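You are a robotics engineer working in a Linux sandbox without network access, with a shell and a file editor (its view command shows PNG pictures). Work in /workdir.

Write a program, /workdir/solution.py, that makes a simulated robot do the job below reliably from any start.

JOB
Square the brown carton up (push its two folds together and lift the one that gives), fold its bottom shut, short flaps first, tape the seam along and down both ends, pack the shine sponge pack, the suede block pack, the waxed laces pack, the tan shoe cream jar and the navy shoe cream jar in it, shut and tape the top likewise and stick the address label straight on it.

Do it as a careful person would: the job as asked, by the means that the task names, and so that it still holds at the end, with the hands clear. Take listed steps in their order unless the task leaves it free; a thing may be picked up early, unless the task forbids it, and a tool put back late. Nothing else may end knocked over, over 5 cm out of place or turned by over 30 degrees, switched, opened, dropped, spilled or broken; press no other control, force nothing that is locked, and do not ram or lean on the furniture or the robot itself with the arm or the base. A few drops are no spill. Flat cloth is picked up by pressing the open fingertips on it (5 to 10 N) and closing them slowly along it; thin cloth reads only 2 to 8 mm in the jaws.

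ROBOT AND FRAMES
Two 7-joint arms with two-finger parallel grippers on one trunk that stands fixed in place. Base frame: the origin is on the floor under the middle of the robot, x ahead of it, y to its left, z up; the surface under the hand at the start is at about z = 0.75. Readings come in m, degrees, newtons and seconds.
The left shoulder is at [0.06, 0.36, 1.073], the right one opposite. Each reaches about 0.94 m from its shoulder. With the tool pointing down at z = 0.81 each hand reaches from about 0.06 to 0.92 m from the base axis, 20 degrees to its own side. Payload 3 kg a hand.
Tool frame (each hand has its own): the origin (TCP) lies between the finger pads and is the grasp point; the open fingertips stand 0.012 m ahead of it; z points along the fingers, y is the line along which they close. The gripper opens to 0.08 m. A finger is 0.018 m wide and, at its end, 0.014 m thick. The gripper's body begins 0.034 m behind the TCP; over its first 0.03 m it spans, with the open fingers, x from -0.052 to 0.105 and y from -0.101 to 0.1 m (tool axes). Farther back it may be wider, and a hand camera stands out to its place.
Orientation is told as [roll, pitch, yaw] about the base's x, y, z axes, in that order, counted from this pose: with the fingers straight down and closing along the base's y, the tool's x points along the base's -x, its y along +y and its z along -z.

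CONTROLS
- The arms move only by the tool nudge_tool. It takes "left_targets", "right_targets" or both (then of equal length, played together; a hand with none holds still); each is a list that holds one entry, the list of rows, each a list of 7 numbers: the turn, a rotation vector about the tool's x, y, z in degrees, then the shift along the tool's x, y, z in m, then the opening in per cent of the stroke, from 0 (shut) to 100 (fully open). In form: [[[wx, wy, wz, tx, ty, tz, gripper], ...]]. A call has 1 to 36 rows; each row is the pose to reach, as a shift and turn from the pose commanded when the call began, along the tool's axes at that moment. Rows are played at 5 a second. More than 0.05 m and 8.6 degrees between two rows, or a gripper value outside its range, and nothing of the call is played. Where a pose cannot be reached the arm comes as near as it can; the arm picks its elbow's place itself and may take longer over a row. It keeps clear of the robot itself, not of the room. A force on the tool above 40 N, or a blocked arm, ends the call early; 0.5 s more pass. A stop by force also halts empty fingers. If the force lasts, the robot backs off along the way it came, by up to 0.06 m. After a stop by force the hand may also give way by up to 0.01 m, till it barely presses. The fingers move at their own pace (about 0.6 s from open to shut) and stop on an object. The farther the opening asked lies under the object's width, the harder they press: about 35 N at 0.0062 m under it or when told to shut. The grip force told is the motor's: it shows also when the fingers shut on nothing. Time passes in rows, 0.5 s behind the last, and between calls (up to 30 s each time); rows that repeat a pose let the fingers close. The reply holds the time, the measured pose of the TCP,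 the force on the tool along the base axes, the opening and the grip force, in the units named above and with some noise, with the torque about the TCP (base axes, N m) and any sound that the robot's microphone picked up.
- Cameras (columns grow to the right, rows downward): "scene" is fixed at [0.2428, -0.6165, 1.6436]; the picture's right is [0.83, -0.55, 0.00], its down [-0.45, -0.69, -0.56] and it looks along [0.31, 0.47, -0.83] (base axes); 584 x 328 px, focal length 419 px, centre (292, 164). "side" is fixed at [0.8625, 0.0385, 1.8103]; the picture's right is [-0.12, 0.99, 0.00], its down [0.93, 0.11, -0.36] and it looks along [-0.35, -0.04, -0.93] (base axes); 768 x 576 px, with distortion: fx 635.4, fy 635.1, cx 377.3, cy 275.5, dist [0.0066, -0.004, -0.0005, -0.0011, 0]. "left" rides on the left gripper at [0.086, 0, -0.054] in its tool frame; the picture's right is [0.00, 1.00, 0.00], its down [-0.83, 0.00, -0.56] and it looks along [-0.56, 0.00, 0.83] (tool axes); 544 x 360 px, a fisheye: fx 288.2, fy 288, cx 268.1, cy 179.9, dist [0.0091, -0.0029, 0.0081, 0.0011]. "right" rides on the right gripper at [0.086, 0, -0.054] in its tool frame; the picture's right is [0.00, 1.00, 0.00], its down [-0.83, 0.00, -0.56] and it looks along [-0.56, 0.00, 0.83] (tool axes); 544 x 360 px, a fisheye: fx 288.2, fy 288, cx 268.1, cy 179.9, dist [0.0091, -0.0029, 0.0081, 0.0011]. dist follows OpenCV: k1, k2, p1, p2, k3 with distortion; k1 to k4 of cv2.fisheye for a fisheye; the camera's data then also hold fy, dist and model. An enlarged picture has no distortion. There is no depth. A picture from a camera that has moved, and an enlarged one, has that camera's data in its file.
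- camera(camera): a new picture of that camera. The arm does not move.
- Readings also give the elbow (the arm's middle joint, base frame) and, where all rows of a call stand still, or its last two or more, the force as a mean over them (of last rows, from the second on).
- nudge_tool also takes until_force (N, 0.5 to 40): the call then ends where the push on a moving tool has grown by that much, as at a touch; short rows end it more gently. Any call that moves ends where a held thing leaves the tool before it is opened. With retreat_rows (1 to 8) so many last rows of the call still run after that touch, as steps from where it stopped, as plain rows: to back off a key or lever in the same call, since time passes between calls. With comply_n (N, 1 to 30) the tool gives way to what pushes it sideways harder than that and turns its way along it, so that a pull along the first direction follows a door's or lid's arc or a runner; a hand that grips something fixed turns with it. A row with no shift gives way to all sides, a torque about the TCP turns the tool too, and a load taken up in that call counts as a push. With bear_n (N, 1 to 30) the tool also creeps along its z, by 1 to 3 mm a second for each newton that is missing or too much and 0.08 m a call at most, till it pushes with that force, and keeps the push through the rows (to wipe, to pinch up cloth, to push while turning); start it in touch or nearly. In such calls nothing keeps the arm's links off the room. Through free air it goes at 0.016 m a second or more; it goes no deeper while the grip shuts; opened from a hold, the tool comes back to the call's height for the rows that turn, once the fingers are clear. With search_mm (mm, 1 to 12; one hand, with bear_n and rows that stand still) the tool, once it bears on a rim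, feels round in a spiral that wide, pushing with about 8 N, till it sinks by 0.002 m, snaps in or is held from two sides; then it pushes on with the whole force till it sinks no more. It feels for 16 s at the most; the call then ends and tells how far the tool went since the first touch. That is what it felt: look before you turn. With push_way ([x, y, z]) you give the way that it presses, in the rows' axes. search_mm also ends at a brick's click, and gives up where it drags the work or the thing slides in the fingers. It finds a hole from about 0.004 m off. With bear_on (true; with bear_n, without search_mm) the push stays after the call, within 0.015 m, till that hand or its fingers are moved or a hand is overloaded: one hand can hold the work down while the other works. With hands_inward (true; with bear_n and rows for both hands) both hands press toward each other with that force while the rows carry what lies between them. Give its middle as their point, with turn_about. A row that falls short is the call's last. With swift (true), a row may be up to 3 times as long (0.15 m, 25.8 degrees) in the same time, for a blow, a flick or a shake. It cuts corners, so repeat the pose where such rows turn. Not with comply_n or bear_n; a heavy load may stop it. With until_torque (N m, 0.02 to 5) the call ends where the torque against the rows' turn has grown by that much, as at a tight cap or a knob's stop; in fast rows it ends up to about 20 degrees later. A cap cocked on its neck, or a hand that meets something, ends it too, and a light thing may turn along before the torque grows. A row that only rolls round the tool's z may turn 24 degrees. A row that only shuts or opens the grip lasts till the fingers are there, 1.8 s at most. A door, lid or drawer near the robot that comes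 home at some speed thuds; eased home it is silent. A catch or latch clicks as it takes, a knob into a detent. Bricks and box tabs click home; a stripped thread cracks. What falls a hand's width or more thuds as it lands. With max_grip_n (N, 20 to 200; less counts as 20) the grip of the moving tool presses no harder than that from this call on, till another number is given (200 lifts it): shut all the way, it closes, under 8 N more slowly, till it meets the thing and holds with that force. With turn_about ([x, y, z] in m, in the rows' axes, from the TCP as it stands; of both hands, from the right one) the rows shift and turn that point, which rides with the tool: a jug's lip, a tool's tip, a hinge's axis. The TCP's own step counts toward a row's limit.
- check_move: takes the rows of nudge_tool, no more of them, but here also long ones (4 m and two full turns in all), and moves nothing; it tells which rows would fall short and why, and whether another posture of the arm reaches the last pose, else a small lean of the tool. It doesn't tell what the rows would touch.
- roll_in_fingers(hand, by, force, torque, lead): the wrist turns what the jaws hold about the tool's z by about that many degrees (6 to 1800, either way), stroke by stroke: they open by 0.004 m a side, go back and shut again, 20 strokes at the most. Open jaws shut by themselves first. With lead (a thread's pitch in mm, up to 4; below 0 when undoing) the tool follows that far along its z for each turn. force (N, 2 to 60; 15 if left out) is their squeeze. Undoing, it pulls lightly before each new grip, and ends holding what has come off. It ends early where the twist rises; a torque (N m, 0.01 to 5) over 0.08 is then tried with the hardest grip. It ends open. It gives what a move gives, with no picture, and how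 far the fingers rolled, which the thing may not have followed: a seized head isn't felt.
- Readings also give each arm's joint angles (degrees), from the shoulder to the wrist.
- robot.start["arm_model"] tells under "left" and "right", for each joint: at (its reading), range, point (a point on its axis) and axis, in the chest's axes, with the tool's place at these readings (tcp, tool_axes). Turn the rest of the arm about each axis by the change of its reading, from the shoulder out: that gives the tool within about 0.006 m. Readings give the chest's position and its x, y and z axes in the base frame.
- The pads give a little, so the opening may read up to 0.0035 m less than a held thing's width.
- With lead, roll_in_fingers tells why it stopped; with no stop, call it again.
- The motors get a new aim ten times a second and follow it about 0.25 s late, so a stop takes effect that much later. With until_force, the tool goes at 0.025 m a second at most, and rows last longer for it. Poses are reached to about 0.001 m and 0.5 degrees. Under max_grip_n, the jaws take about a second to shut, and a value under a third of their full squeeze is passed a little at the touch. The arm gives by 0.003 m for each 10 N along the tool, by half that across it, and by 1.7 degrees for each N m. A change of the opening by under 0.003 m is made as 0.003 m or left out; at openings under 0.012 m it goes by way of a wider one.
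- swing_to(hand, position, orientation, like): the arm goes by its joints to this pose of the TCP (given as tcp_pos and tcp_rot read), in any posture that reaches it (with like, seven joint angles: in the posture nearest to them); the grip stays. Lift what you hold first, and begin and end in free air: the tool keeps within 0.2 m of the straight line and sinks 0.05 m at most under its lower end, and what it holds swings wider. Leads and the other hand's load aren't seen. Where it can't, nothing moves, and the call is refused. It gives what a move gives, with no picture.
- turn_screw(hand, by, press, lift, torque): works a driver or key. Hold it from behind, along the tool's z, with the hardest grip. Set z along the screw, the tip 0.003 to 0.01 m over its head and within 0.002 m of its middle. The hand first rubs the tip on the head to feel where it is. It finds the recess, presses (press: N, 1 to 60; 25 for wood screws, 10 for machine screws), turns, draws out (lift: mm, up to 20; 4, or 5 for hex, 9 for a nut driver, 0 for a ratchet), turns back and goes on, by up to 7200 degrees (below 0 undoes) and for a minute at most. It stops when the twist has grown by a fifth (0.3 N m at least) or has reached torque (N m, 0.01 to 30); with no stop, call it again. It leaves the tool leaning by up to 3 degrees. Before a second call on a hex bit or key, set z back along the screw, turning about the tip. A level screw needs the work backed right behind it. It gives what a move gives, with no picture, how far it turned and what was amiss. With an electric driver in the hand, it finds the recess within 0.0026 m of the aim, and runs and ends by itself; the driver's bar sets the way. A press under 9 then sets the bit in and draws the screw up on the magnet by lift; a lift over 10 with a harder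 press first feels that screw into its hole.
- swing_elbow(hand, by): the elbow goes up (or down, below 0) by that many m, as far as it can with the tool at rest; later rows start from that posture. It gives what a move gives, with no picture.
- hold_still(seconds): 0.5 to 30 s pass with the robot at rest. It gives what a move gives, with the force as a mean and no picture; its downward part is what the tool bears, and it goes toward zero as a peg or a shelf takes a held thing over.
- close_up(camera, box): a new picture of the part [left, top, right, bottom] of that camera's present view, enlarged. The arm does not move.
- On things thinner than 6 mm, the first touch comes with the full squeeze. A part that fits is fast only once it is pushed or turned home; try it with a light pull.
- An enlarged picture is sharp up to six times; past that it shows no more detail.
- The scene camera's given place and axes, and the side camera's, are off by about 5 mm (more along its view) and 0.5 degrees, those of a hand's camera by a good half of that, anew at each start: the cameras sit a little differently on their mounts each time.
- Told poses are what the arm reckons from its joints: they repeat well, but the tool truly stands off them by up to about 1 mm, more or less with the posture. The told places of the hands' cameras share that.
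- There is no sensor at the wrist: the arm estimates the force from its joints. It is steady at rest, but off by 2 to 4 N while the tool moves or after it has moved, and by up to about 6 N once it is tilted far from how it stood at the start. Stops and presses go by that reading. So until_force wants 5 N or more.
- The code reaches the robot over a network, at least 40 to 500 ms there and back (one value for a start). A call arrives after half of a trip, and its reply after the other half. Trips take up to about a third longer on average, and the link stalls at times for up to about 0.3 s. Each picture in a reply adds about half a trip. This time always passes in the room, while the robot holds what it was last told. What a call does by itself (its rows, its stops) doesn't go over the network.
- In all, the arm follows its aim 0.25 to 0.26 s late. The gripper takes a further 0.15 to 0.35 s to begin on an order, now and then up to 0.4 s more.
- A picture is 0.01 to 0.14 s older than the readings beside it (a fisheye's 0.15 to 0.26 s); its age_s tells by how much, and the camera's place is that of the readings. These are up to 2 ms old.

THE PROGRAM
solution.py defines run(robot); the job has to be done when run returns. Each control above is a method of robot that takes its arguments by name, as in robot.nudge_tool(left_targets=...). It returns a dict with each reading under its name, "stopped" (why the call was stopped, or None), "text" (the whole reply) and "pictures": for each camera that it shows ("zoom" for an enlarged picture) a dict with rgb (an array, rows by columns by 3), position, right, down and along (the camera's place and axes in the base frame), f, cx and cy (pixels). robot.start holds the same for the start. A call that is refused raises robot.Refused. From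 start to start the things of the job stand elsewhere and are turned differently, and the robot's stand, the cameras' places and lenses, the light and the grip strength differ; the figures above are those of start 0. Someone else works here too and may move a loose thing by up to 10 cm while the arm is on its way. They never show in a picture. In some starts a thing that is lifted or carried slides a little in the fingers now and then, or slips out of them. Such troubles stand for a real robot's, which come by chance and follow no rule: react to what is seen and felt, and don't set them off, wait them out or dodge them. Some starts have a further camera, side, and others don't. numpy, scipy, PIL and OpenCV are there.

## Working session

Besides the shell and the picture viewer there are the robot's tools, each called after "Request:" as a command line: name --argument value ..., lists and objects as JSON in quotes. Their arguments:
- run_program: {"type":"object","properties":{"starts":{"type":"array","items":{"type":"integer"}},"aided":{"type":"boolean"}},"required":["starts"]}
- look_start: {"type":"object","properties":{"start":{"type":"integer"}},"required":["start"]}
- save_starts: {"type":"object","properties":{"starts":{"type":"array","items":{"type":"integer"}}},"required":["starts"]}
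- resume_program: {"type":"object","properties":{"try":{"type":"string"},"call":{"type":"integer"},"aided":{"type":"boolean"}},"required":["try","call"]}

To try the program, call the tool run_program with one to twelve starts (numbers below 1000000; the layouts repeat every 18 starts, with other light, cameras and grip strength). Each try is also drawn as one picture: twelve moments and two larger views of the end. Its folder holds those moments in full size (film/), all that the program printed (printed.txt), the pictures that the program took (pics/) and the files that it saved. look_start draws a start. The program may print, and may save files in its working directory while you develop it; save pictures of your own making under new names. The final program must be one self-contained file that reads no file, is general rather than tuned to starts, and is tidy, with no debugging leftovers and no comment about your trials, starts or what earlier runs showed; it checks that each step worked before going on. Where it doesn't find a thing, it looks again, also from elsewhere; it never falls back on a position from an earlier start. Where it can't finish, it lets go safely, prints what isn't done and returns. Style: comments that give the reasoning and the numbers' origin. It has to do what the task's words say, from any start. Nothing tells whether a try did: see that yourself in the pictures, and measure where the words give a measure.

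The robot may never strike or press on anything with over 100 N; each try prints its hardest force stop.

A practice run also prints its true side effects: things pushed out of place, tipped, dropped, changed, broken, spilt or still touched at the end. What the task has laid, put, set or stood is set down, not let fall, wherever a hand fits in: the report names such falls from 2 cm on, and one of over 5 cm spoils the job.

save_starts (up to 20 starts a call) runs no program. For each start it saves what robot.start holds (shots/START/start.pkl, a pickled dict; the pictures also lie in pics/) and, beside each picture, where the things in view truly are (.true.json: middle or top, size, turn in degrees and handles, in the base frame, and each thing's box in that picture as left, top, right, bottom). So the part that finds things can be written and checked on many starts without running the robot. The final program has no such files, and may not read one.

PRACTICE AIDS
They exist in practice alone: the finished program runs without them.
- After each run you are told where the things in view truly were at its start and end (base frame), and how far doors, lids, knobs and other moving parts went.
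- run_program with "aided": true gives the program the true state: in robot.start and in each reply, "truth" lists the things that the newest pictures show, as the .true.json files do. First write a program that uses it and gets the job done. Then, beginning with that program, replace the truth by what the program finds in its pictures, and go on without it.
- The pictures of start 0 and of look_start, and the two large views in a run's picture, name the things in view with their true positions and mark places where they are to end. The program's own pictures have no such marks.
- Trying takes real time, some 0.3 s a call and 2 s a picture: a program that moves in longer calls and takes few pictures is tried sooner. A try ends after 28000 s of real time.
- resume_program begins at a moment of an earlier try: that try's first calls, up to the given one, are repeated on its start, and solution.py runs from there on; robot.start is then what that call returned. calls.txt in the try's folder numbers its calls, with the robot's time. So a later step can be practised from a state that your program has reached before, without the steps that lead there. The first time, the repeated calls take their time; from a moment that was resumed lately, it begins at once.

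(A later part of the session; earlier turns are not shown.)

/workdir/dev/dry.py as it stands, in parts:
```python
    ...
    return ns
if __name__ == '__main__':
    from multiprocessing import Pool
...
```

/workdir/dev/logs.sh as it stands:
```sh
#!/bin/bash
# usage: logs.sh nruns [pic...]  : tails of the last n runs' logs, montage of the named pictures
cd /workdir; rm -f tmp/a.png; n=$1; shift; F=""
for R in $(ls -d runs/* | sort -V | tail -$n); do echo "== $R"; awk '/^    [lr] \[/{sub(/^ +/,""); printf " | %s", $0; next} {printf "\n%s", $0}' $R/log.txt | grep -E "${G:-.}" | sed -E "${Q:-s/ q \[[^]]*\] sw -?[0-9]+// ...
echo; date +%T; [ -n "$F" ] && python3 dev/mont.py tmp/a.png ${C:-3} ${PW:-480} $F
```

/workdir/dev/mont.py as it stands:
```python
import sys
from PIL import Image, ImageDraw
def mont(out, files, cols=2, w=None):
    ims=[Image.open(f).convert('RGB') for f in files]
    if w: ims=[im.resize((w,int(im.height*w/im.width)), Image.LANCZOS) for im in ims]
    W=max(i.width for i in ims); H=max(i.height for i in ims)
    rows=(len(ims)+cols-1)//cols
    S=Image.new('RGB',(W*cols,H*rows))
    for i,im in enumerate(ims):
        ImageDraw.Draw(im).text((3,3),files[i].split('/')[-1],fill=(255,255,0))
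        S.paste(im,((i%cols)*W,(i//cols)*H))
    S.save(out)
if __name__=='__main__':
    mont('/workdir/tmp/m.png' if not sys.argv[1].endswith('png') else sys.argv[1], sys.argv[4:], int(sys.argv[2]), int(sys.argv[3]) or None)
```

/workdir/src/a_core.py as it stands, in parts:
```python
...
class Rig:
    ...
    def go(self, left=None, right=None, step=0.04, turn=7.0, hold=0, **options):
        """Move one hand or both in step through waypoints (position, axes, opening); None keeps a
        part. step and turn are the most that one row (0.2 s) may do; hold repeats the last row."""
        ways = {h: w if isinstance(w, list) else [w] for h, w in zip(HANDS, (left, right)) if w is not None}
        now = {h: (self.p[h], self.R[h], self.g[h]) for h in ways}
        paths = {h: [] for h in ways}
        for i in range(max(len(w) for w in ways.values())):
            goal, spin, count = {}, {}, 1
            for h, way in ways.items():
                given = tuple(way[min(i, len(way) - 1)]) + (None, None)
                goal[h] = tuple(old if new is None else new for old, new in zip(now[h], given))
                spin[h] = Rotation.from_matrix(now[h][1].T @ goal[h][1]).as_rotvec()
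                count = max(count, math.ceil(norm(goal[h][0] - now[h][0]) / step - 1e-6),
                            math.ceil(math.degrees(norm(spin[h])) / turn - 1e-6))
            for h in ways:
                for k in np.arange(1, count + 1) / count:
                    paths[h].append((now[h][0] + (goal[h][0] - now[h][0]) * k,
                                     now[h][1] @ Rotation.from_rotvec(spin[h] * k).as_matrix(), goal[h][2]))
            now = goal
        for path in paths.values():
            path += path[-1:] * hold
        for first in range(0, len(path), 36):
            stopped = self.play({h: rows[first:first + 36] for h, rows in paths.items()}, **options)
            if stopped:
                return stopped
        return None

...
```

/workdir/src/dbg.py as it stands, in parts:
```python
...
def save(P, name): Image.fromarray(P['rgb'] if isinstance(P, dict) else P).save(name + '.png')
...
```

Request:
run_program --starts '[22,34,19,29]' --aided true

```text
start 22: the program ran to its end; ended at 951 s after 411 calls; force stops 0; side effects: none; picture: runs/057_start22/film.png
truly, at the start (base frame, m): brown carton middle [0.486, 0.069, 0.752], turned -67.0 degrees; shine sponge pack middle [0.566, 0.33, 0.777], turned -93.0 degrees; brown carton inside top [0.445, 0.052, 0.838], turned -67.0 degrees; suede block pack middle [0.56, 0.435, 0.772], turned 3.0 degrees; waxed laces pack middle [0.461, 0.287, 0.77], turned 0.0 degrees; tan shoe cream jar middle [0.44, 0.445, 0.779], turned -90.0 degrees; navy shoe cream jar middle [0.44, 0.365, 0.779], turned -90.0 degrees; address label middle [0.505, -0.476, 0.834], turned -84.0 degrees; brown carton back bottom flap middle [0.465, -0.124, 0.762], turned to 0.0 degrees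 (shut 90.0, open 0.0); brown carton back wall middle [0.552, -0.087, 0.762], turned to 178.0 degrees (shut 90.0, open 0.0); brown carton front bottom flap middle [0.399, 0.033, 0.752], turned to 0.0 degrees (shut 90.0, open 0.0); brown carton back top flap middle [0.638, -0.051, 0.762], turned to 0.0 degrees (shut 90.0, open 0.0); brown carton left bottom flap middle [0.389, 0.067, 0.759], turned to 0.0 degrees (shut 90.0, open 0.0); brown carton left wall middle [0.472, 0.102, 0.759], turned to 2.0 degrees (shut 90.0, open 0.0); order board middle [0.508, 0.37, 0.754], turned -90.0 degrees; red tape gun middle [0.562, -0.312, 0.788], turned 6.0 degrees
truly, at the end (base frame, m): brown carton middle [0.633, 0.023, 0.802], turned -41.0 degrees; brown carton inside top [0.576, -0.042, 0.758], turned -41.0 degrees; suede block pack middle [0.596, -0.016, 0.802], turned 49.0 degrees; waxed laces pack middle [0.595, -0.018, 0.826], turned 49.0 degrees; address label middle [0.552, -0.075, 0.855], turned -131.0 degrees; brown carton left top flap middle [0.518, 0.009, 0.847], turned to 93.2 degrees (shut 90.0, open 0.0); brown carton back top flap middle [0.55, -0.077, 0.853], turned to 90.3 degrees (shut 90.0, open 0.0); brown carton front top flap middle [0.604, -0.009, 0.853], turned to 90.3 degrees (shut 90.0, open 0.0); brown carton left wall middle [0.485, 0.036, 0.802], turned to 88.9 degrees (shut 90.0, open 0.0); brown carton back wall middle [0.521, -0.11, 0.802], turned to 91.1 degrees (shut 90.0, open 0.0); brown carton right top flap middle [0.636, -0.095, 0.849], turned to 90.8 degrees (shut 90.0, open 0.0); red tape gun middle [0.56, -0.284, 0.788], turned 6.0 degrees; brown carton left bottom flap middle [0.518, 0.009, 0.755], turned to 89.7 degrees (shut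 90.0, open 0.0); brown carton right wall middle [0.669, -0.123, 0.802], turned to 88.9 degrees (shut 90.0, open 0.0); brown carton back bottom flap middle [0.55, -0.077, 0.752], turned to 90.0 degrees (shut 90.0, open 0.0); brown carton front bottom flap middle [0.604, -0.009, 0.752], turned to 90.0 degrees (shut 90.0, open 0.0)
truly, parts that move: brown carton back bottom flap turns from 90 (shut) to 0 (open) degrees: 0 at the start, -3.2 to 90.3 on the way, 90 at the end; brown carton back wall turns from 90 (shut) to 0 (open) degrees: 178 at the start, 45 to 178 on the way, 91.1 at the end; brown carton front bottom flap turns from 90 (shut) to 0 (open) degrees: 0 at the start, 0 to 90.3 on the way, 90 at the end; brown carton back top flap turns from 90 (shut) to 0 (open) degrees: 0 at the start, -85 to 90.4 on the way, 90.3 at the end; brown carton left bottom flap turns from 90 (shut) to 0 (open) degrees: 0 at the start, -0.5 to 150.1 on the way, 89.7 at the end; brown carton left wall turns from 90 (shut) to 0 (open) degrees: 2 at the start, 2 to 135 on the way, 88.9 at the end; brown carton left top flap turns from 90 (shut) to 0 (open) degrees: 0 at the start, -0.9 to 156 on the way, 93.2 at the end; brown carton front top flap turns from 90 (shut) to 0 (open) degrees: 0 at the start, -85.1 to 90.4 on the way, 90.3 at the end

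start 34: the program ran to its end; ended at 519 s after 260 calls; force stops 1, the hardest at 40 N; side effects: carton front top is still touched; picture: runs/057_start34/film.png
truly, at the start (base frame, m): brown carton middle [0.678, -0.051, 0.752], turned -93.0 degrees; shine sponge pack middle [0.762, 0.186, 0.777], turned -89.0 degrees; brown carton inside top [0.633, -0.048, 0.838], turned -93.0 degrees; suede block pack middle [0.749, 0.29, 0.772], turned 7.0 degrees; waxed laces pack middle [0.66, 0.135, 0.77], turned 4.0 degrees; tan shoe cream jar middle [0.629, 0.291, 0.779], turned -86.0 degrees; navy shoe cream jar middle [0.635, 0.211, 0.779], turned -86.0 degrees; address label middle [0.724, -0.565, 0.834], turned -93.0 degrees; brown carton back bottom flap middle [0.574, -0.215, 0.762], turned to 0.0 degrees (shut 90.0, open 0.0); order board middle [0.702, 0.221, 0.754], turned -86.0 degrees; brown carton back wall middle [0.668, -0.221, 0.762], turned to 178.0 degrees (shut 90.0, open 0.0); brown carton back top flap middle [0.762, -0.226, 0.762], turned to 0.0 degrees (shut 90.0, open 0.0); brown carton left bottom flap middle [0.59, -0.011, 0.759], turned to 0.0 degrees (shut 90.0, open 0.0); brown carton front bottom flap middle [0.584, -0.046, 0.752], turned to 0.0 degrees (shut 90.0, open 0.0); brown carton left wall middle [0.68, -0.016, 0.759], turned to 2.0 degrees (shut 90.0, open 0.0); red tape gun middle [0.805, -0.411, 0.788], turned -3.0 degrees
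truly, at the end (base frame, m): brown carton middle [0.709, -0.002, 0.802], turned -42.0 degrees; shine sponge pack middle [0.67, -0.041, 0.772], turned -133.0 degrees; brown carton inside top [0.651, -0.066, 0.758], turned -42.0 degrees; suede block pack middle [0.67, -0.041, 0.803], turned 47.0 degrees; waxed laces pack middle [0.651, 0.123, 0.774], turned 10.0 degrees; tan shoe cream jar middle [0.629, 0.291, 0.779], turned -86.0 degrees; navy shoe cream jar middle [0.635, 0.211, 0.779], turned -86.0 degrees; address label middle [0.724, -0.565, 0.834], turned -93.0 degrees; order board middle [0.702, 0.221, 0.754], turned -86.0 degrees; brown carton front top flap middle [0.725, 0.016, 0.817], turned to -146.5 degrees (shut 90.0, open 0.0); brown carton left wall middle [0.561, 0.015, 0.802], turned to 89.2 degrees (shut 90.0, open 0.0); brown carton left bottom flap middle [0.594, -0.013, 0.756], turned to 89.9 degrees (shut 90.0, open 0.0); brown carton left top flap middle [0.561, 0.016, 0.892], turned to -0.8 degrees (shut 90.0, open 0.0); brown carton front bottom flap middle [0.68, -0.034, 0.752], turned to 90.1 degrees (shut 90.0, open 0.0); brown carton back bottom flap middle [0.623, -0.1, 0.752], turned to 90.0 degrees (shut 90.0, open 0.0); black polish lid middle [0.91, 0.11, 0.764], turned -80.0 degrees
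truly, parts that move: brown carton back bottom flap turns from 90 (shut) to 0 (open) degrees: 0 at the start, -3.1 to 90.3 on the way, 90 at the end; brown carton back wall turns from 90 (shut) to 0 (open) degrees: 178 at the start, 45 to 178 on the way, 90.8 at the end; brown carton back top flap turns from 90 (shut) to 0 (open) degrees: 0 at the start, -84.4 to 2.1 on the way, -46.8 at the end; brown carton left bottom flap turns from 90 (shut) to 0 (open) degrees: 0 at the start, -0.2 to 152.2 on the way, 89.9 at the end; brown carton front bottom flap turns from 90 (shut) to 0 (open) degrees: 0 at the start, 0 to 90.3 on the way, 90.1 at the end; brown carton left wall turns from 90 (shut) to 0 (open) degrees: 2 at the start, 2 to 135 on the way, 89.2 at the end; brown carton left top flap turns from 90 (shut) to 0 (open) degrees: 0 at the start, -5.6 to 0.3 on the way, -0.8 at the end; brown carton front top flap turns from 90 (shut) to 0 (open) degrees: 0 at the start, -146.9 to 1.8 on the way, -146.5 at the end
ABORT a move did not get through (stopped in row 4 (left hand): the force on the tool passed its limit at 40 N (the readings are from after the stop); the commanded pose is now the measured one)

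start 19: the program ran to its end; ended at 125 s after 66 calls; force stops 0; side effects: none; picture: runs/057_start19/film.png
truly, at the start (base frame, m): brown carton middle [0.641, -0.054, 0.752], turned -88.0 degrees; shine sponge pack middle [0.649, 0.208, 0.777], turned -94.0 degrees; brown carton inside top [0.597, -0.055, 0.838], turned -88.0 degrees; suede block pack middle [0.645, 0.313, 0.772], turned 2.0 degrees; waxed laces pack middle [0.543, 0.167, 0.77], turned -1.0 degrees; tan shoe cream jar middle [0.526, 0.325, 0.779], turned -91.0 degrees; navy shoe cream jar middle [0.524, 0.245, 0.779], turned -91.0 degrees; address label middle [0.597, -0.584, 0.834], turned -90.0 degrees; brown carton back bottom flap middle [0.553, -0.227, 0.762], turned to 0.0 degrees (shut 90.0, open 0.0); brown carton right bottom flap middle [0.558, -0.262, 0.755], turned to -0.0 degrees (shut 90.0, open 0.0); order board middle [0.592, 0.249, 0.754], turned -91.0 degrees; brown carton front bottom flap middle [0.547, -0.057, 0.752], turned to 0.0 degrees (shut 90.0, open 0.0); brown carton back wall middle [0.647, -0.224, 0.762], turned to 178.0 degrees (shut 90.0, open 0.0); brown carton left bottom flap middle [0.55, -0.022, 0.759], turned to 0.0 degrees (shut 90.0, open 0.0); canvas white lid middle [0.8, 0.21, 0.764], turned -105.0 degrees; brown carton left wall middle [0.64, -0.019, 0.759], turned to 2.0 degrees (shut 90.0, open 0.0)
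truly, at the end (base frame, m): brown carton middle [0.596, -0.171, 0.752], turned -90.0 degrees; shine sponge pack middle [0.649, 0.208, 0.777], turned -94.0 degrees; brown carton inside top [0.551, -0.171, 0.838], turned -90.0 degrees; suede block pack middle [0.645, 0.313, 0.772], turned 2.0 degrees; waxed laces pack middle [0.543, 0.167, 0.77], turned -1.0 degrees; tan shoe cream jar middle [0.526, 0.325, 0.779], turned -91.0 degrees; navy shoe cream jar middle [0.524, 0.245, 0.779], turned -91.0 degrees; address label middle [0.597, -0.584, 0.834], turned -90.0 degrees; brown carton back bottom flap middle [0.502, -0.294, 0.873], turned to 0.0 degrees (shut 90.0, open 0.0); brown carton back wall middle [0.596, -0.294, 0.873], turned to 136.3 degrees (shut 90.0, open 0.0); brown carton right bottom flap middle [0.506, -0.354, 0.811], turned to -0.0 degrees (shut 90.0, open 0.0); brown carton left bottom flap middle [0.506, -0.112, 0.814], turned to 0.0 degrees (shut 90.0, open 0.0); brown carton front bottom flap middle [0.502, -0.172, 0.752], turned to 0.0 degrees (shut 90.0, open 0.0); brown carton right wall middle [0.596, -0.354, 0.811], turned to 43.7 degrees (shut 90.0, open 0.0); brown carton left wall middle [0.596, -0.111, 0.814], turned to 43.7 degrees (shut 90.0, open 0.0); brown carton back top flap middle [0.69, -0.294, 0.873], turned to 0.4 degrees (shut 90.0, open 0.0)
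truly, parts that move: brown carton back bottom flap turns from 90 (shut) to 0 (open) degrees: 0 at the start, 0 to 0 on the way, 0 at the end; brown carton right bottom flap turns from 90 (shut) to 0 (open) degrees: -0 at the start, -0 to -0 on the way, -0 at the end; brown carton front bottom flap turns from 90 (shut) to 0 (open) degrees: 0 at the start, 0 to 0 on the way, 0 at the end; brown carton back wall turns from 90 (shut) to 0 (open) degrees: 178 at the start, 77.6 to 178 on the way, 136.3 at the end; brown carton left bottom flap turns from 90 (shut) to 0 (open) degrees: 0 at the start, 0 to 0 on the way, 0 at the end; brown carton left wall turns from 90 (shut) to 0 (open) degrees: 2 at the start, 2 to 102.4 on the way, 43.7 at the end; brown carton back top flap turns from 90 (shut) to 0 (open) degrees: 0 at the start, 0 to 0.4 on the way, 0.4 at the end; brown carton right wall turns from 90 (shut) to 0 (open) degrees: 2 at the start, 2 to 102.4 on the way, 43.7 at the end
ABORT a move did not get through (it fell short)

start 29: the program ran to its end; ended at 921 s after 413 calls; force stops 0; side effects: none; picture: runs/057_start29/film.png
truly, at the start (base frame, m): shine sponge pack middle [0.698, 0.342, 0.777], turned -92.0 degrees; brown carton inside top [0.639, 0.111, 0.838], turned -84.0 degrees; suede block pack middle [0.69, 0.447, 0.772], turned 4.0 degrees; waxed laces pack middle [0.594, 0.297, 0.77], turned 1.0 degrees; tan shoe cream jar middle [0.57, 0.454, 0.779], turned -89.0 degrees; navy shoe cream jar middle [0.572, 0.374, 0.779], turned -89.0 degrees; address label middle [0.671, -0.406, 0.834], turned -91.0 degrees; brown carton back bottom flap middle [0.607, -0.063, 0.762], turned to 0.0 degrees (shut 90.0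, open 0.0); brown carton left bottom flap middle [0.59, 0.142, 0.759], turned to 0.0 degrees (shut 90.0, open 0.0); order board middle [0.639, 0.381, 0.754], turned -89.0 degrees; brown carton front bottom flap middle [0.59, 0.106, 0.752], turned to 0.0 degrees (shut 90.0, open 0.0); brown carton left wall middle [0.679, 0.151, 0.759], turned to 2.0 degrees (shut 90.0, open 0.0); brown carton back wall middle [0.7, -0.053, 0.762], turned to 178.0 degrees (shut 90.0, open 0.0)
truly, at the end (base frame, m): brown carton middle [0.654, 0.072, 0.802], turned -40.0 degrees; shine sponge pack middle [0.617, 0.031, 0.771], turned -130.0 degrees; brown carton inside top [0.598, 0.006, 0.758], turned -40.0 degrees; suede block pack middle [0.617, 0.031, 0.802], turned 51.0 degrees; waxed laces pack middle [0.617, 0.031, 0.826], turned 50.0 degrees; tan shoe cream jar middle [0.566, -0.03, 0.773], turned -129.0 degrees; navy shoe cream jar middle [0.566, -0.031, 0.813], turned -129.0 degrees; address label middle [0.571, -0.026, 0.855], turned -130.0 degrees; brown carton left top flap middle [0.539, 0.056, 0.848], turned to 92.1 degrees (shut 90.0, open 0.0); brown carton back top flap middle [0.572, -0.029, 0.853], turned to 90.2 degrees (shut 90.0, open 0.0); brown carton front top flap middle [0.626, 0.039, 0.853], turned to 90.3 degrees (shut 90.0, open 0.0); brown carton left wall middle [0.505, 0.083, 0.802], turned to 89.2 degrees (shut 90.0, open 0.0); brown carton back wall middle [0.544, -0.062, 0.802], turned to 90.8 degrees (shut 90.0, open 0.0); brown carton right top flap middle [0.659, -0.046, 0.849], turned to 90.5 degrees (shut 90.0, open 0.0); brown carton left bottom flap middle [0.539, 0.056, 0.755], turned to 89.7 degrees (shut 90.0, open 0.0); brown carton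 right wall middle [0.692, -0.073, 0.802], turned to 89.2 degrees (shut 90.0, open 0.0)
truly, parts that move: brown carton back bottom flap turns from 90 (shut) to 0 (open) degrees: 0 at the start, -3.3 to 90.3 on the way, 90 at the end; brown carton left bottom flap turns from 90 (shut) to 0 (open) degrees: 0 at the start, -0.1 to 149.8 on the way, 89.7 at the end; brown carton front bottom flap turns from 90 (shut) to 0 (open) degrees: 0 at the start, 0 to 90.3 on the way, 90 at the end; brown carton left wall turns from 90 (shut) to 0 (open) degrees: 2 at the start, 2 to 135 on the way, 89.2 at the end; brown carton back wall turns from 90 (shut) to 0 (open) degrees: 178 at the start, 45 to 178 on the way, 90.8 at the end; brown carton left top flap turns from 90 (shut) to 0 (open) degrees: 0 at the start, -0.9 to 154.2 on the way, 92.1 at the end; brown carton front top flap turns from 90 (shut) to 0 (open) degrees: 0 at the start, -84.7 to 90.4 on the way, 90.3 at the end; brown carton right bottom flap turns from 90 (shut) to 0 (open) degrees: -0 at the start, -0.2 to 147.6 on the way, 89.8 at the end
```

```bash
cd /workdir; G='===|ABORT|REFUSED|MISS|BLOCK|box|to \[|work' N=60 W=170 dev/logs.sh 4
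```

```text
== runs/057_start19
work [ 0.58  -0.045  0.   ] mid [ 0.58       -0.11857003  0.        ] handle [ 0.578 -0.444  0.834]
=== open begins after call 18
MISS right 0.0053 0.1 []
to [ 0.538      -0.13557003  0.75      ] is [ 0.53800977 -0.13576369  0.75      ] -1.0
=== stand begins after call 55
MISS right 0.1038 1.9 ['right hand out of reach, approached as far as the arm can: row 13 (row 13: joint 3, 4 at its end (1 is at the shoulder); short by 0.006 m and 3.0 
[64] BLOCKED | r [0.452,-0.238,0.977] [-87,0,90] F [2,0,1] T [0.0,-0.5,0.1] w 0.0559
ABORT Blocked('a move did not get through (it fell short)')
== runs/057_start22
work [ 0.58  -0.045  0.   ] mid [ 0.58       -0.00150339  0.        ] handle [ 0.4714701  -0.33875298  0.834     ]
=== open begins after call 18
to [ 0.4314701  -0.01850339  0.75      ] is [ 0.4335 -0.018   0.75  ] 0.0
=== stand begins after call 53
=== square begins after call 68
   box [ 0.5729 -0.01    0.    ] 0.0 55.7 Fz 0.886 off [-0.0071 -0.0085  0.    ]
=== fold begins after call 83
   box [ 0.5806 -0.0449  0.    ] 49.0 90.4 Fz 0.886 off [0.0006 0.0001 0.    ]
   box [ 0.5806 -0.0448  0.    ] 49.0 89.5 Fz 0.886 off [0.0006 0.0002 0.    ]
=== shift begins after call 109
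=== tape begins after call 119
   box [ 0.5803 -0.0454  0.    ] 49.0 88.9 Fz 0.886 off [ 0.0003 -0.0004  0.    ]
   box [ 0.5812 -0.0434  0.    ] 50.0 88.9 Fz 0.886 off [0.0009 0.002  0.    ]
=== flip begins after call 174
   box [ 0.581  -0.0027  0.    ] 0.0 88.9 Fz 0.886 off [ 0.001  -0.0012  0.    ]
   box [0.5811 0.0012 0.    ] -1.0 88.9 Fz 0.802 off [0.0011 0.0027 0.    ]
=== splay begins after call 206
   box [ 0.5767 -0.0456  0.    ] 49.0 88.9 Fz 0.802 off [-0.0033 -0.0006  0.    ]
=== pack begins after call 218
   box [ 0.5767 -0.0456  0.    ] 49.0 88.9 Fz 0.802 off [-0.0033 -0.0006  0.    ]
=== fold2 begins after call 293
   box [ 0.5767 -0.0456  0.    ] 49.0 88.9 Fz 0.802 off [-0.0033 -0.0006  0.    ]
   box [ 0.5757 -0.0446  0.    ] 49.0 88.9 Fz 0.802 off [-0.0043  0.0004  0.    ]
=== tape2 begins after call 317
   box [ 0.5757 -0.0446  0.    ] 49.0 88.9 Fz 0.802 off [-0.0043  0.0004  0.    ]
   box [ 0.5757 -0.0436  0.    ] 49.0 88.9 Fz 0.802 off [0.    0.001 0.   ]
=== label begins after call 371
   box [ 0.5747 -0.0416  0.    ] 49.0 88.9 Fz 0.802 off [-0.001  0.002  0.   ]
   box [ 0.5747 -0.0416  0.    ] 49.0 88.9 Fz 0.802 off [0. 0. 0.]
=== end after call 411
== runs/057_start29
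work [0.6015     0.00252221 0.        ] mid [0.6015    0.0365556 0.       ] handle [ 0.65444623 -0.26568973  0.834     ]
=== open begins after call 18
MISS left 0.0064 -0.4 []
MISS right 0.0060 0.1 []
to [0.61444623 0.0195556  0.75      ] is [0.6145 0.02   0.75  ] 0.0
=== stand begins after call 55
=== square begins after call 70
   box [0.5919 0.0285 0.    ] 0.0 56.9 Fz 0.886 off [-0.0096 -0.0081  0.    ]
=== fold begins after call 85
   box [0.6009 0.0036 0.    ] 50.0 90.0 Fz 0.886 off [-0.0006  0.0011  0.    ]
   box [0.6018 0.0037 0.    ] 50.0 90.1 Fz 0.886 off [0.0003 0.0012 0.    ]
=== shift begins after call 111
=== tape begins after call 121
   box [0.6011 0.0033 0.    ] 51.0 89.7 Fz 0.886 off [-0.0004  0.0008  0.    ]
   box [0.6027 0.0058 0.    ] 51.0 89.2 Fz 0.886 off [0.0016 0.0025 0.    ]
=== flip begins after call 176
   box [0.602  0.0348 0.    ] 0.0 89.2 Fz 0.886 off [ 0.0005 -0.0018  0.    ]
   box [0.603  0.0377 0.    ] -1.0 89.2 Fz 0.802 off [0.0015 0.0012 0.    ]
=== splay begins after call 208
   box [0.5992 0.0031 0.    ] 50.0 89.2 Fz 0.802 off [-0.0023  0.0006  0.    ]
=== pack begins after call 220
   box [0.5972 0.0031 0.    ] 50.0 89.2 Fz 0.802 off [-0.0043  0.0006  0.    ]
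=== fold2 begins after call 295
   box [0.5972 0.0031 0.    ] 50.0 89.2 Fz 0.802 off [-0.0043  0.0006  0.    ]
   box [0.5972 0.0041 0.    ] 50.0 89.2 Fz 0.802 off [-0.0043  0.0016  0.    ]
=== tape2 begins after call 319
   box [0.5962 0.0041 0.    ] 50.0 89.2 Fz 0.802 off [-0.0053  0.0016  0.    ]
   box [0.5972 0.0051 0.    ] 50.0 89.2 Fz 0.802 off [0.001 0.001 0.   ]
=== label begins after call 373
   box [0.5972 0.0061 0.    ] 50.0 89.2 Fz 0.802 off [0.    0.001 0.   ]
   box [0.5972 0.0061 0.    ] 50.0 89.2 Fz 0.802 off [0. 0. 0.]
=== end after call 413
== runs/057_start34
work [ 0.6645     -0.05578793  0.        ] mid [ 0.6645     -0.12210844  0.        ] handle [ 0.71235307 -0.42419748  0.834     ]
=== open begins after call 18
to [ 0.67235307 -0.13910844  0.75      ] is [ 0.67000977 -0.13976369  0.75      ] -1.0
=== stand begins after call 55
=== square begins after call 70
   box [ 0.6587 -0.1281  0.    ] 0.0 53.2 Fz 0.886 off [-0.0058 -0.006   0.    ]
=== fold begins after call 85
   box [ 0.6638 -0.0553  0.    ] 50.0 90.1 Fz 0.886 off [-0.0007  0.0005  0.    ]
   box [ 0.6647 -0.0562  0.    ] 50.0 90.2 Fz 0.886 off [ 0.0002 -0.0004  0.    ]
=== shift begins after call 111
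=== tape begins after call 121
   box [ 0.6637 -0.0562  0.    ] 51.0 89.2 Fz 0.886 off [-0.0008 -0.0004  0.    ]
   box [ 0.6667 -0.0542  0.    ] 51.0 89.2 Fz 0.886 off [0.003 0.002 0.   ]
=== flip begins after call 175
   box [ 0.664  -0.1217  0.    ] 1.0 89.2 Fz 0.886 off [-0.0005  0.0004  0.    ]
   box [ 0.659  -0.1188  0.    ] 0.0 89.2 Fz 0.802 off [-0.0055  0.0033  0.    ]
=== splay begins after call 207
   box [ 0.6622 -0.0549  0.    ] 50.0 89.2 Fz 0.802 off [-0.0023  0.0009  0.    ]
=== pack begins after call 219
   box [ 0.6612 -0.0539  0.    ] 50.0 89.2 Fz 0.802 off [-0.0033  0.0019  0.    ]
[258] BLOCKEDstopped in row 4 (left hand): the force on the tool passed its limit at 40 N (the readings | l [0.661,0.133,0.815] [-4,0,5] F [-1,1,4] T [0.0,-0.2,-0.1] w 0.
ABORT Blocked('a move did not get through (stopped in row 4 (left hand): the force on the tool passed its limit at 40 N (the readings are from after the stop); the comman

11:57:38
```

```bash
cd /workdir; grep -A1 -E "su swung|BLOCKED|open:" runs/057_start19/log.txt | cut -c1-260; grep MISS runs/057_start19/log.txt | cut -c1-500; for s in 22 29 34; do grep -A1 -E "su (swung|front|in|turned)" runs/057_start$s/log.txt | grep "^ " | cut -c1-200; echo; done; S='open stand' python3 dev/dry.py m3 1,16 'su ' | cut -c1-200
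```

```text
[61] open: C@[0.596,-0.171,0.752] y-90.0 t0; back bot=0; back wall=136; right bot=-0; left bot=0; back top=0; right wall=44; left wall=44; left top=0; right top=-0
[63] su swung t=120.0 
    r [0.567,-0.238,1.08] [0,0,90] F [0,-1,-1] T [0.1,-0.1,0.0] w 0.0799 q [-75,44,103,120,-44,77,-44] sw 49
--
[64] BLOCKED t=124.2 
    r [0.452,-0.238,0.977] [-87,0,90] F [2,0,1] T [0.0,-0.5,0.1] w 0.0559 q [-136,16,163,174,-150,70,76] sw 4
MISS right 0.0053 0.1 []
MISS right 0.1038 1.9 ['right hand out of reach, approached as far as the arm can: row 13 (row 13: joint 3, 4 at its end (1 is at the shoulder); short by 0.006 m and 3.0 degrees)']
    r [0.567,-0.125,1.08] [0,0,90] F [-1,0,-1] T [-0.1,-0.2,-0.0] w 0.0802 q [-55,43,96,112,-44,78,-35] sw 48
    r [0.434,-0.125,0.872] [-90,0,90] F [1,-1,-1] T [0.0,-0.3,0.2] w 0.0559 q [-74,-31,135,155,-116,70,98] sw -23
    r [0.486,-0.126,0.873] [-90,0,90] F [2,0,2] T [0.0,-0.1,0.0] w 0.0559 q [-80,-35,132,149,-123,66,99] sw -27
    r [0.645,-0.001,1.06] [10,0,90] F [0,0,-1] T [-0.1,-0.1,-0.0] w 0.003 q [-124,-37,142,72,26,87,-72] sw -23

    r [0.586,-0.084,1.08] [0,0,90] F [-1,-1,2] T [-0.1,-0.2,-0.1] w 0.0798 q [-43,43,89,105,-44,78,-34] sw 47
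    r [0.455,-0.084,0.876] [-90,0,90] F [-2,-3,4] T [0.0,0.1,0.8] w 0.0559 q [-72,-35,132,148,-114,65,95] sw -27
    r [0.507,-0.084,0.877] [-90,0,90] F [-3,-3,5] T [-0.1,0.3,0.8] w 0.0559 q [-79,-39,131,142,-120,61,96] sw -30
    r [0.666,0.037,1.06] [10,0,90] F [0,-1,0] T [0.3,-0.0,-0.4] w 0.0034 q [-129,-48,143,54,31,95,-68] sw -28

    r [0.643,-0.243,1.08] [0,0,90] F [0,1,2] T [-0.2,-0.0,-0.1] w 0.0797 q [-59,43,89,104,-44,79,-50] sw 48
    r [0.51,-0.243,0.864] [-90,0,90] F [1,1,-1] T [-0.3,-0.2,0.2] w 0.0557 q [-10,25,29,160,-164,96,79] sw 13
    r [0.562,-0.244,0.864] [-90,0,90] F [-1,1,-2] T [-0.3,-0.2,0.2] w 0.0557 q [0,25,18,152,-164,88,82] sw 8
    r [0.73,-0.122,1.06] [10,0,90] F [1,0,0] T [0.1,-0.1,-0.0] w 0.0032 q [2,42,28,60,-14,90,-64] sw 19

   su swung   r [ 0.571 -0.216  1.08 ] [-70  45 102 118 -45  78 -42] sw 50
   su front   r [ 0.438 -0.216  0.886] [ -96  -19  142  167 -133   83   99] sw -12
   su in      r [ 0.49  -0.216  0.886] [-100  -23  139  160 -140   79  100] sw -16
   su shut    r [ 0.49  -0.216  0.886] [-100  -23  139  160 -140   79  100] sw -16
   su lift    r [ 0.49  -0.216  0.986] [-102   13  128  167 -152   76   71] sw 10
   su turned  r [ 0.645 -0.119  1.06 ] [-116  -31  126   88   27   83  -84] sw -27
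   su down    r [ 0.645 -0.119  0.996] [-110  -30  125  104   28   61  -85] sw -25
   su off     r [ 0.645 -0.119  1.116] [-107  -24  120   93   21   75  -81] sw -22
 1 t=152 n=66 aim : r swing sinks -0.103; aim : l swing sinks -0.132; su front: r limit j4 0.500 
   su swung   r [ 0.641 -0.22   1.08 ] [-56  45  90 104 -46  80 -47] sw 50
   su front   r [ 0.509 -0.22   0.886] [ -27   26   47  161 -164   95   72] sw 20
   su in      r [ 0.561 -0.22   0.886] [ -16   25   35  153 -164   88   75] sw 15
   su shut    r [ 0.561 -0.22   0.886] [ -16   25   35  153 -164   88   75] sw 15
   su lift    r [ 0.561 -0.22   0.986] [ -19    1   42  155 -155   68   80] sw 0
   su turned  r [ 0.729 -0.123  1.06 ] [ -6  47  44  60 -25  93 -59] sw 32
   su down    r [ 0.729 -0.123  0.996] [-13  41  44  82 -29  69 -55] sw 28
   su off     r [ 0.729 -0.123  1.116] [-10  38  46  68 -26  84 -58] sw 28
16 t=149 n=66 aim : r swing sinks -0.149; aim : l swing sinks -0.148; su front: r limit j5 0.500; su in: r limit j5 0.500; su shut: r limit j5 0.500; su lift: r limit j5 2 
```

```bash
cd /workdir; cat > dev/views.py <<'E'
import json, glob, sys, numpy as np
from PIL import Image
def load(run, tags=None):
    files = sorted(glob.glob(f'{run}/pics/*.png'), key=lambda f: int(f.split('/')[-1].split('_')[0])); V = [json.loads(l) for l in open(f'{run}/views.json')]
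    files = files[len(files) - len(V):]; out = []
    for v, f in zip(V, files):
        assert f.endswith(v['camera'] + '.png'), (f, v['camera'])
        if tags and v['tag'] not in tags: continue
        P = json.load(open(f[:-4] + '.json'))
        for k in ('position', 'right', 'down', 'along', 'dist'):
            if k in P: P[k] = np.array(P[k], float)
        P['rgb'] = np.array(Image.open(f).convert('RGB')); P.update(v); P['file'] = f; P['T'] = {t['name']: t for t in v['truth'] or []}; out.append(P)
    return out
def sheet(images, cols, width, out='/workdir/tmp/a.png', labels=None):
    import cv2
    ims = [cv2.resize(np.ascontiguousarray(i), (width, int(i.shape[0] * width / i.shape[1])), interpolation=cv2.INTER_AREA) for i in images]; h = max(i.shape[0] for i in ims)
    S = np.zeros((h * -(-len(ims) // cols), width * cols, 3), np.uint8)
    for k, i in enumerate(ims):
        if labels: cv2.putText(i, labels[k], (3, 12), cv2.FONT_HERSHEY_SIMPLEX, 0.42, (255, 255, 0), 1, cv2.LINE_AA)
        S[k // cols * h:k // cols * h + i.shape[0], k % cols * width:(k % cols + 1) * width] = i if i.ndim == 3 else i[..., None]
    Image.fromarray(S).save(out)
if __name__ == '__main__':
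    V = load(sys.argv[1], sys.argv[4].split(',') if len(sys.argv) > 4 else None); V = [v for v in V if v['camera'] in ('left', 'right')]
    sheet([v['rgb'] for v in V], int(sys.argv[2]), int(sys.argv[3]), labels=[f"{v['n']} {v['camera'][0]} {v['tag']}" for v in V])
E
cat runs/057_start22/pics/$(ls runs/057_start22/pics | grep json | sed -n 10p); echo; python3 dev/views.py runs/057_start22 6 330 'survey,flat,flat hover,slid,open,stood,squared,short,gun,gs hover,tape0,g hover,g held,g held2,tape1,tape end'
```

```text
{"position": [0.39, -0.2706, 1.1124], "right": [0.0034, 1.0, 0.0021], "down": [0.862, -0.004, 0.5068], "along": [0.5068, 0.0, -0.862], "f": 288.2, "cx": 268.1, "cy": 179.9, "fy": 288.0, "dist": [0.0091, -0.0029, 0.0081, 0.0011], "model": "fisheye", "age_s": 0.182}
```

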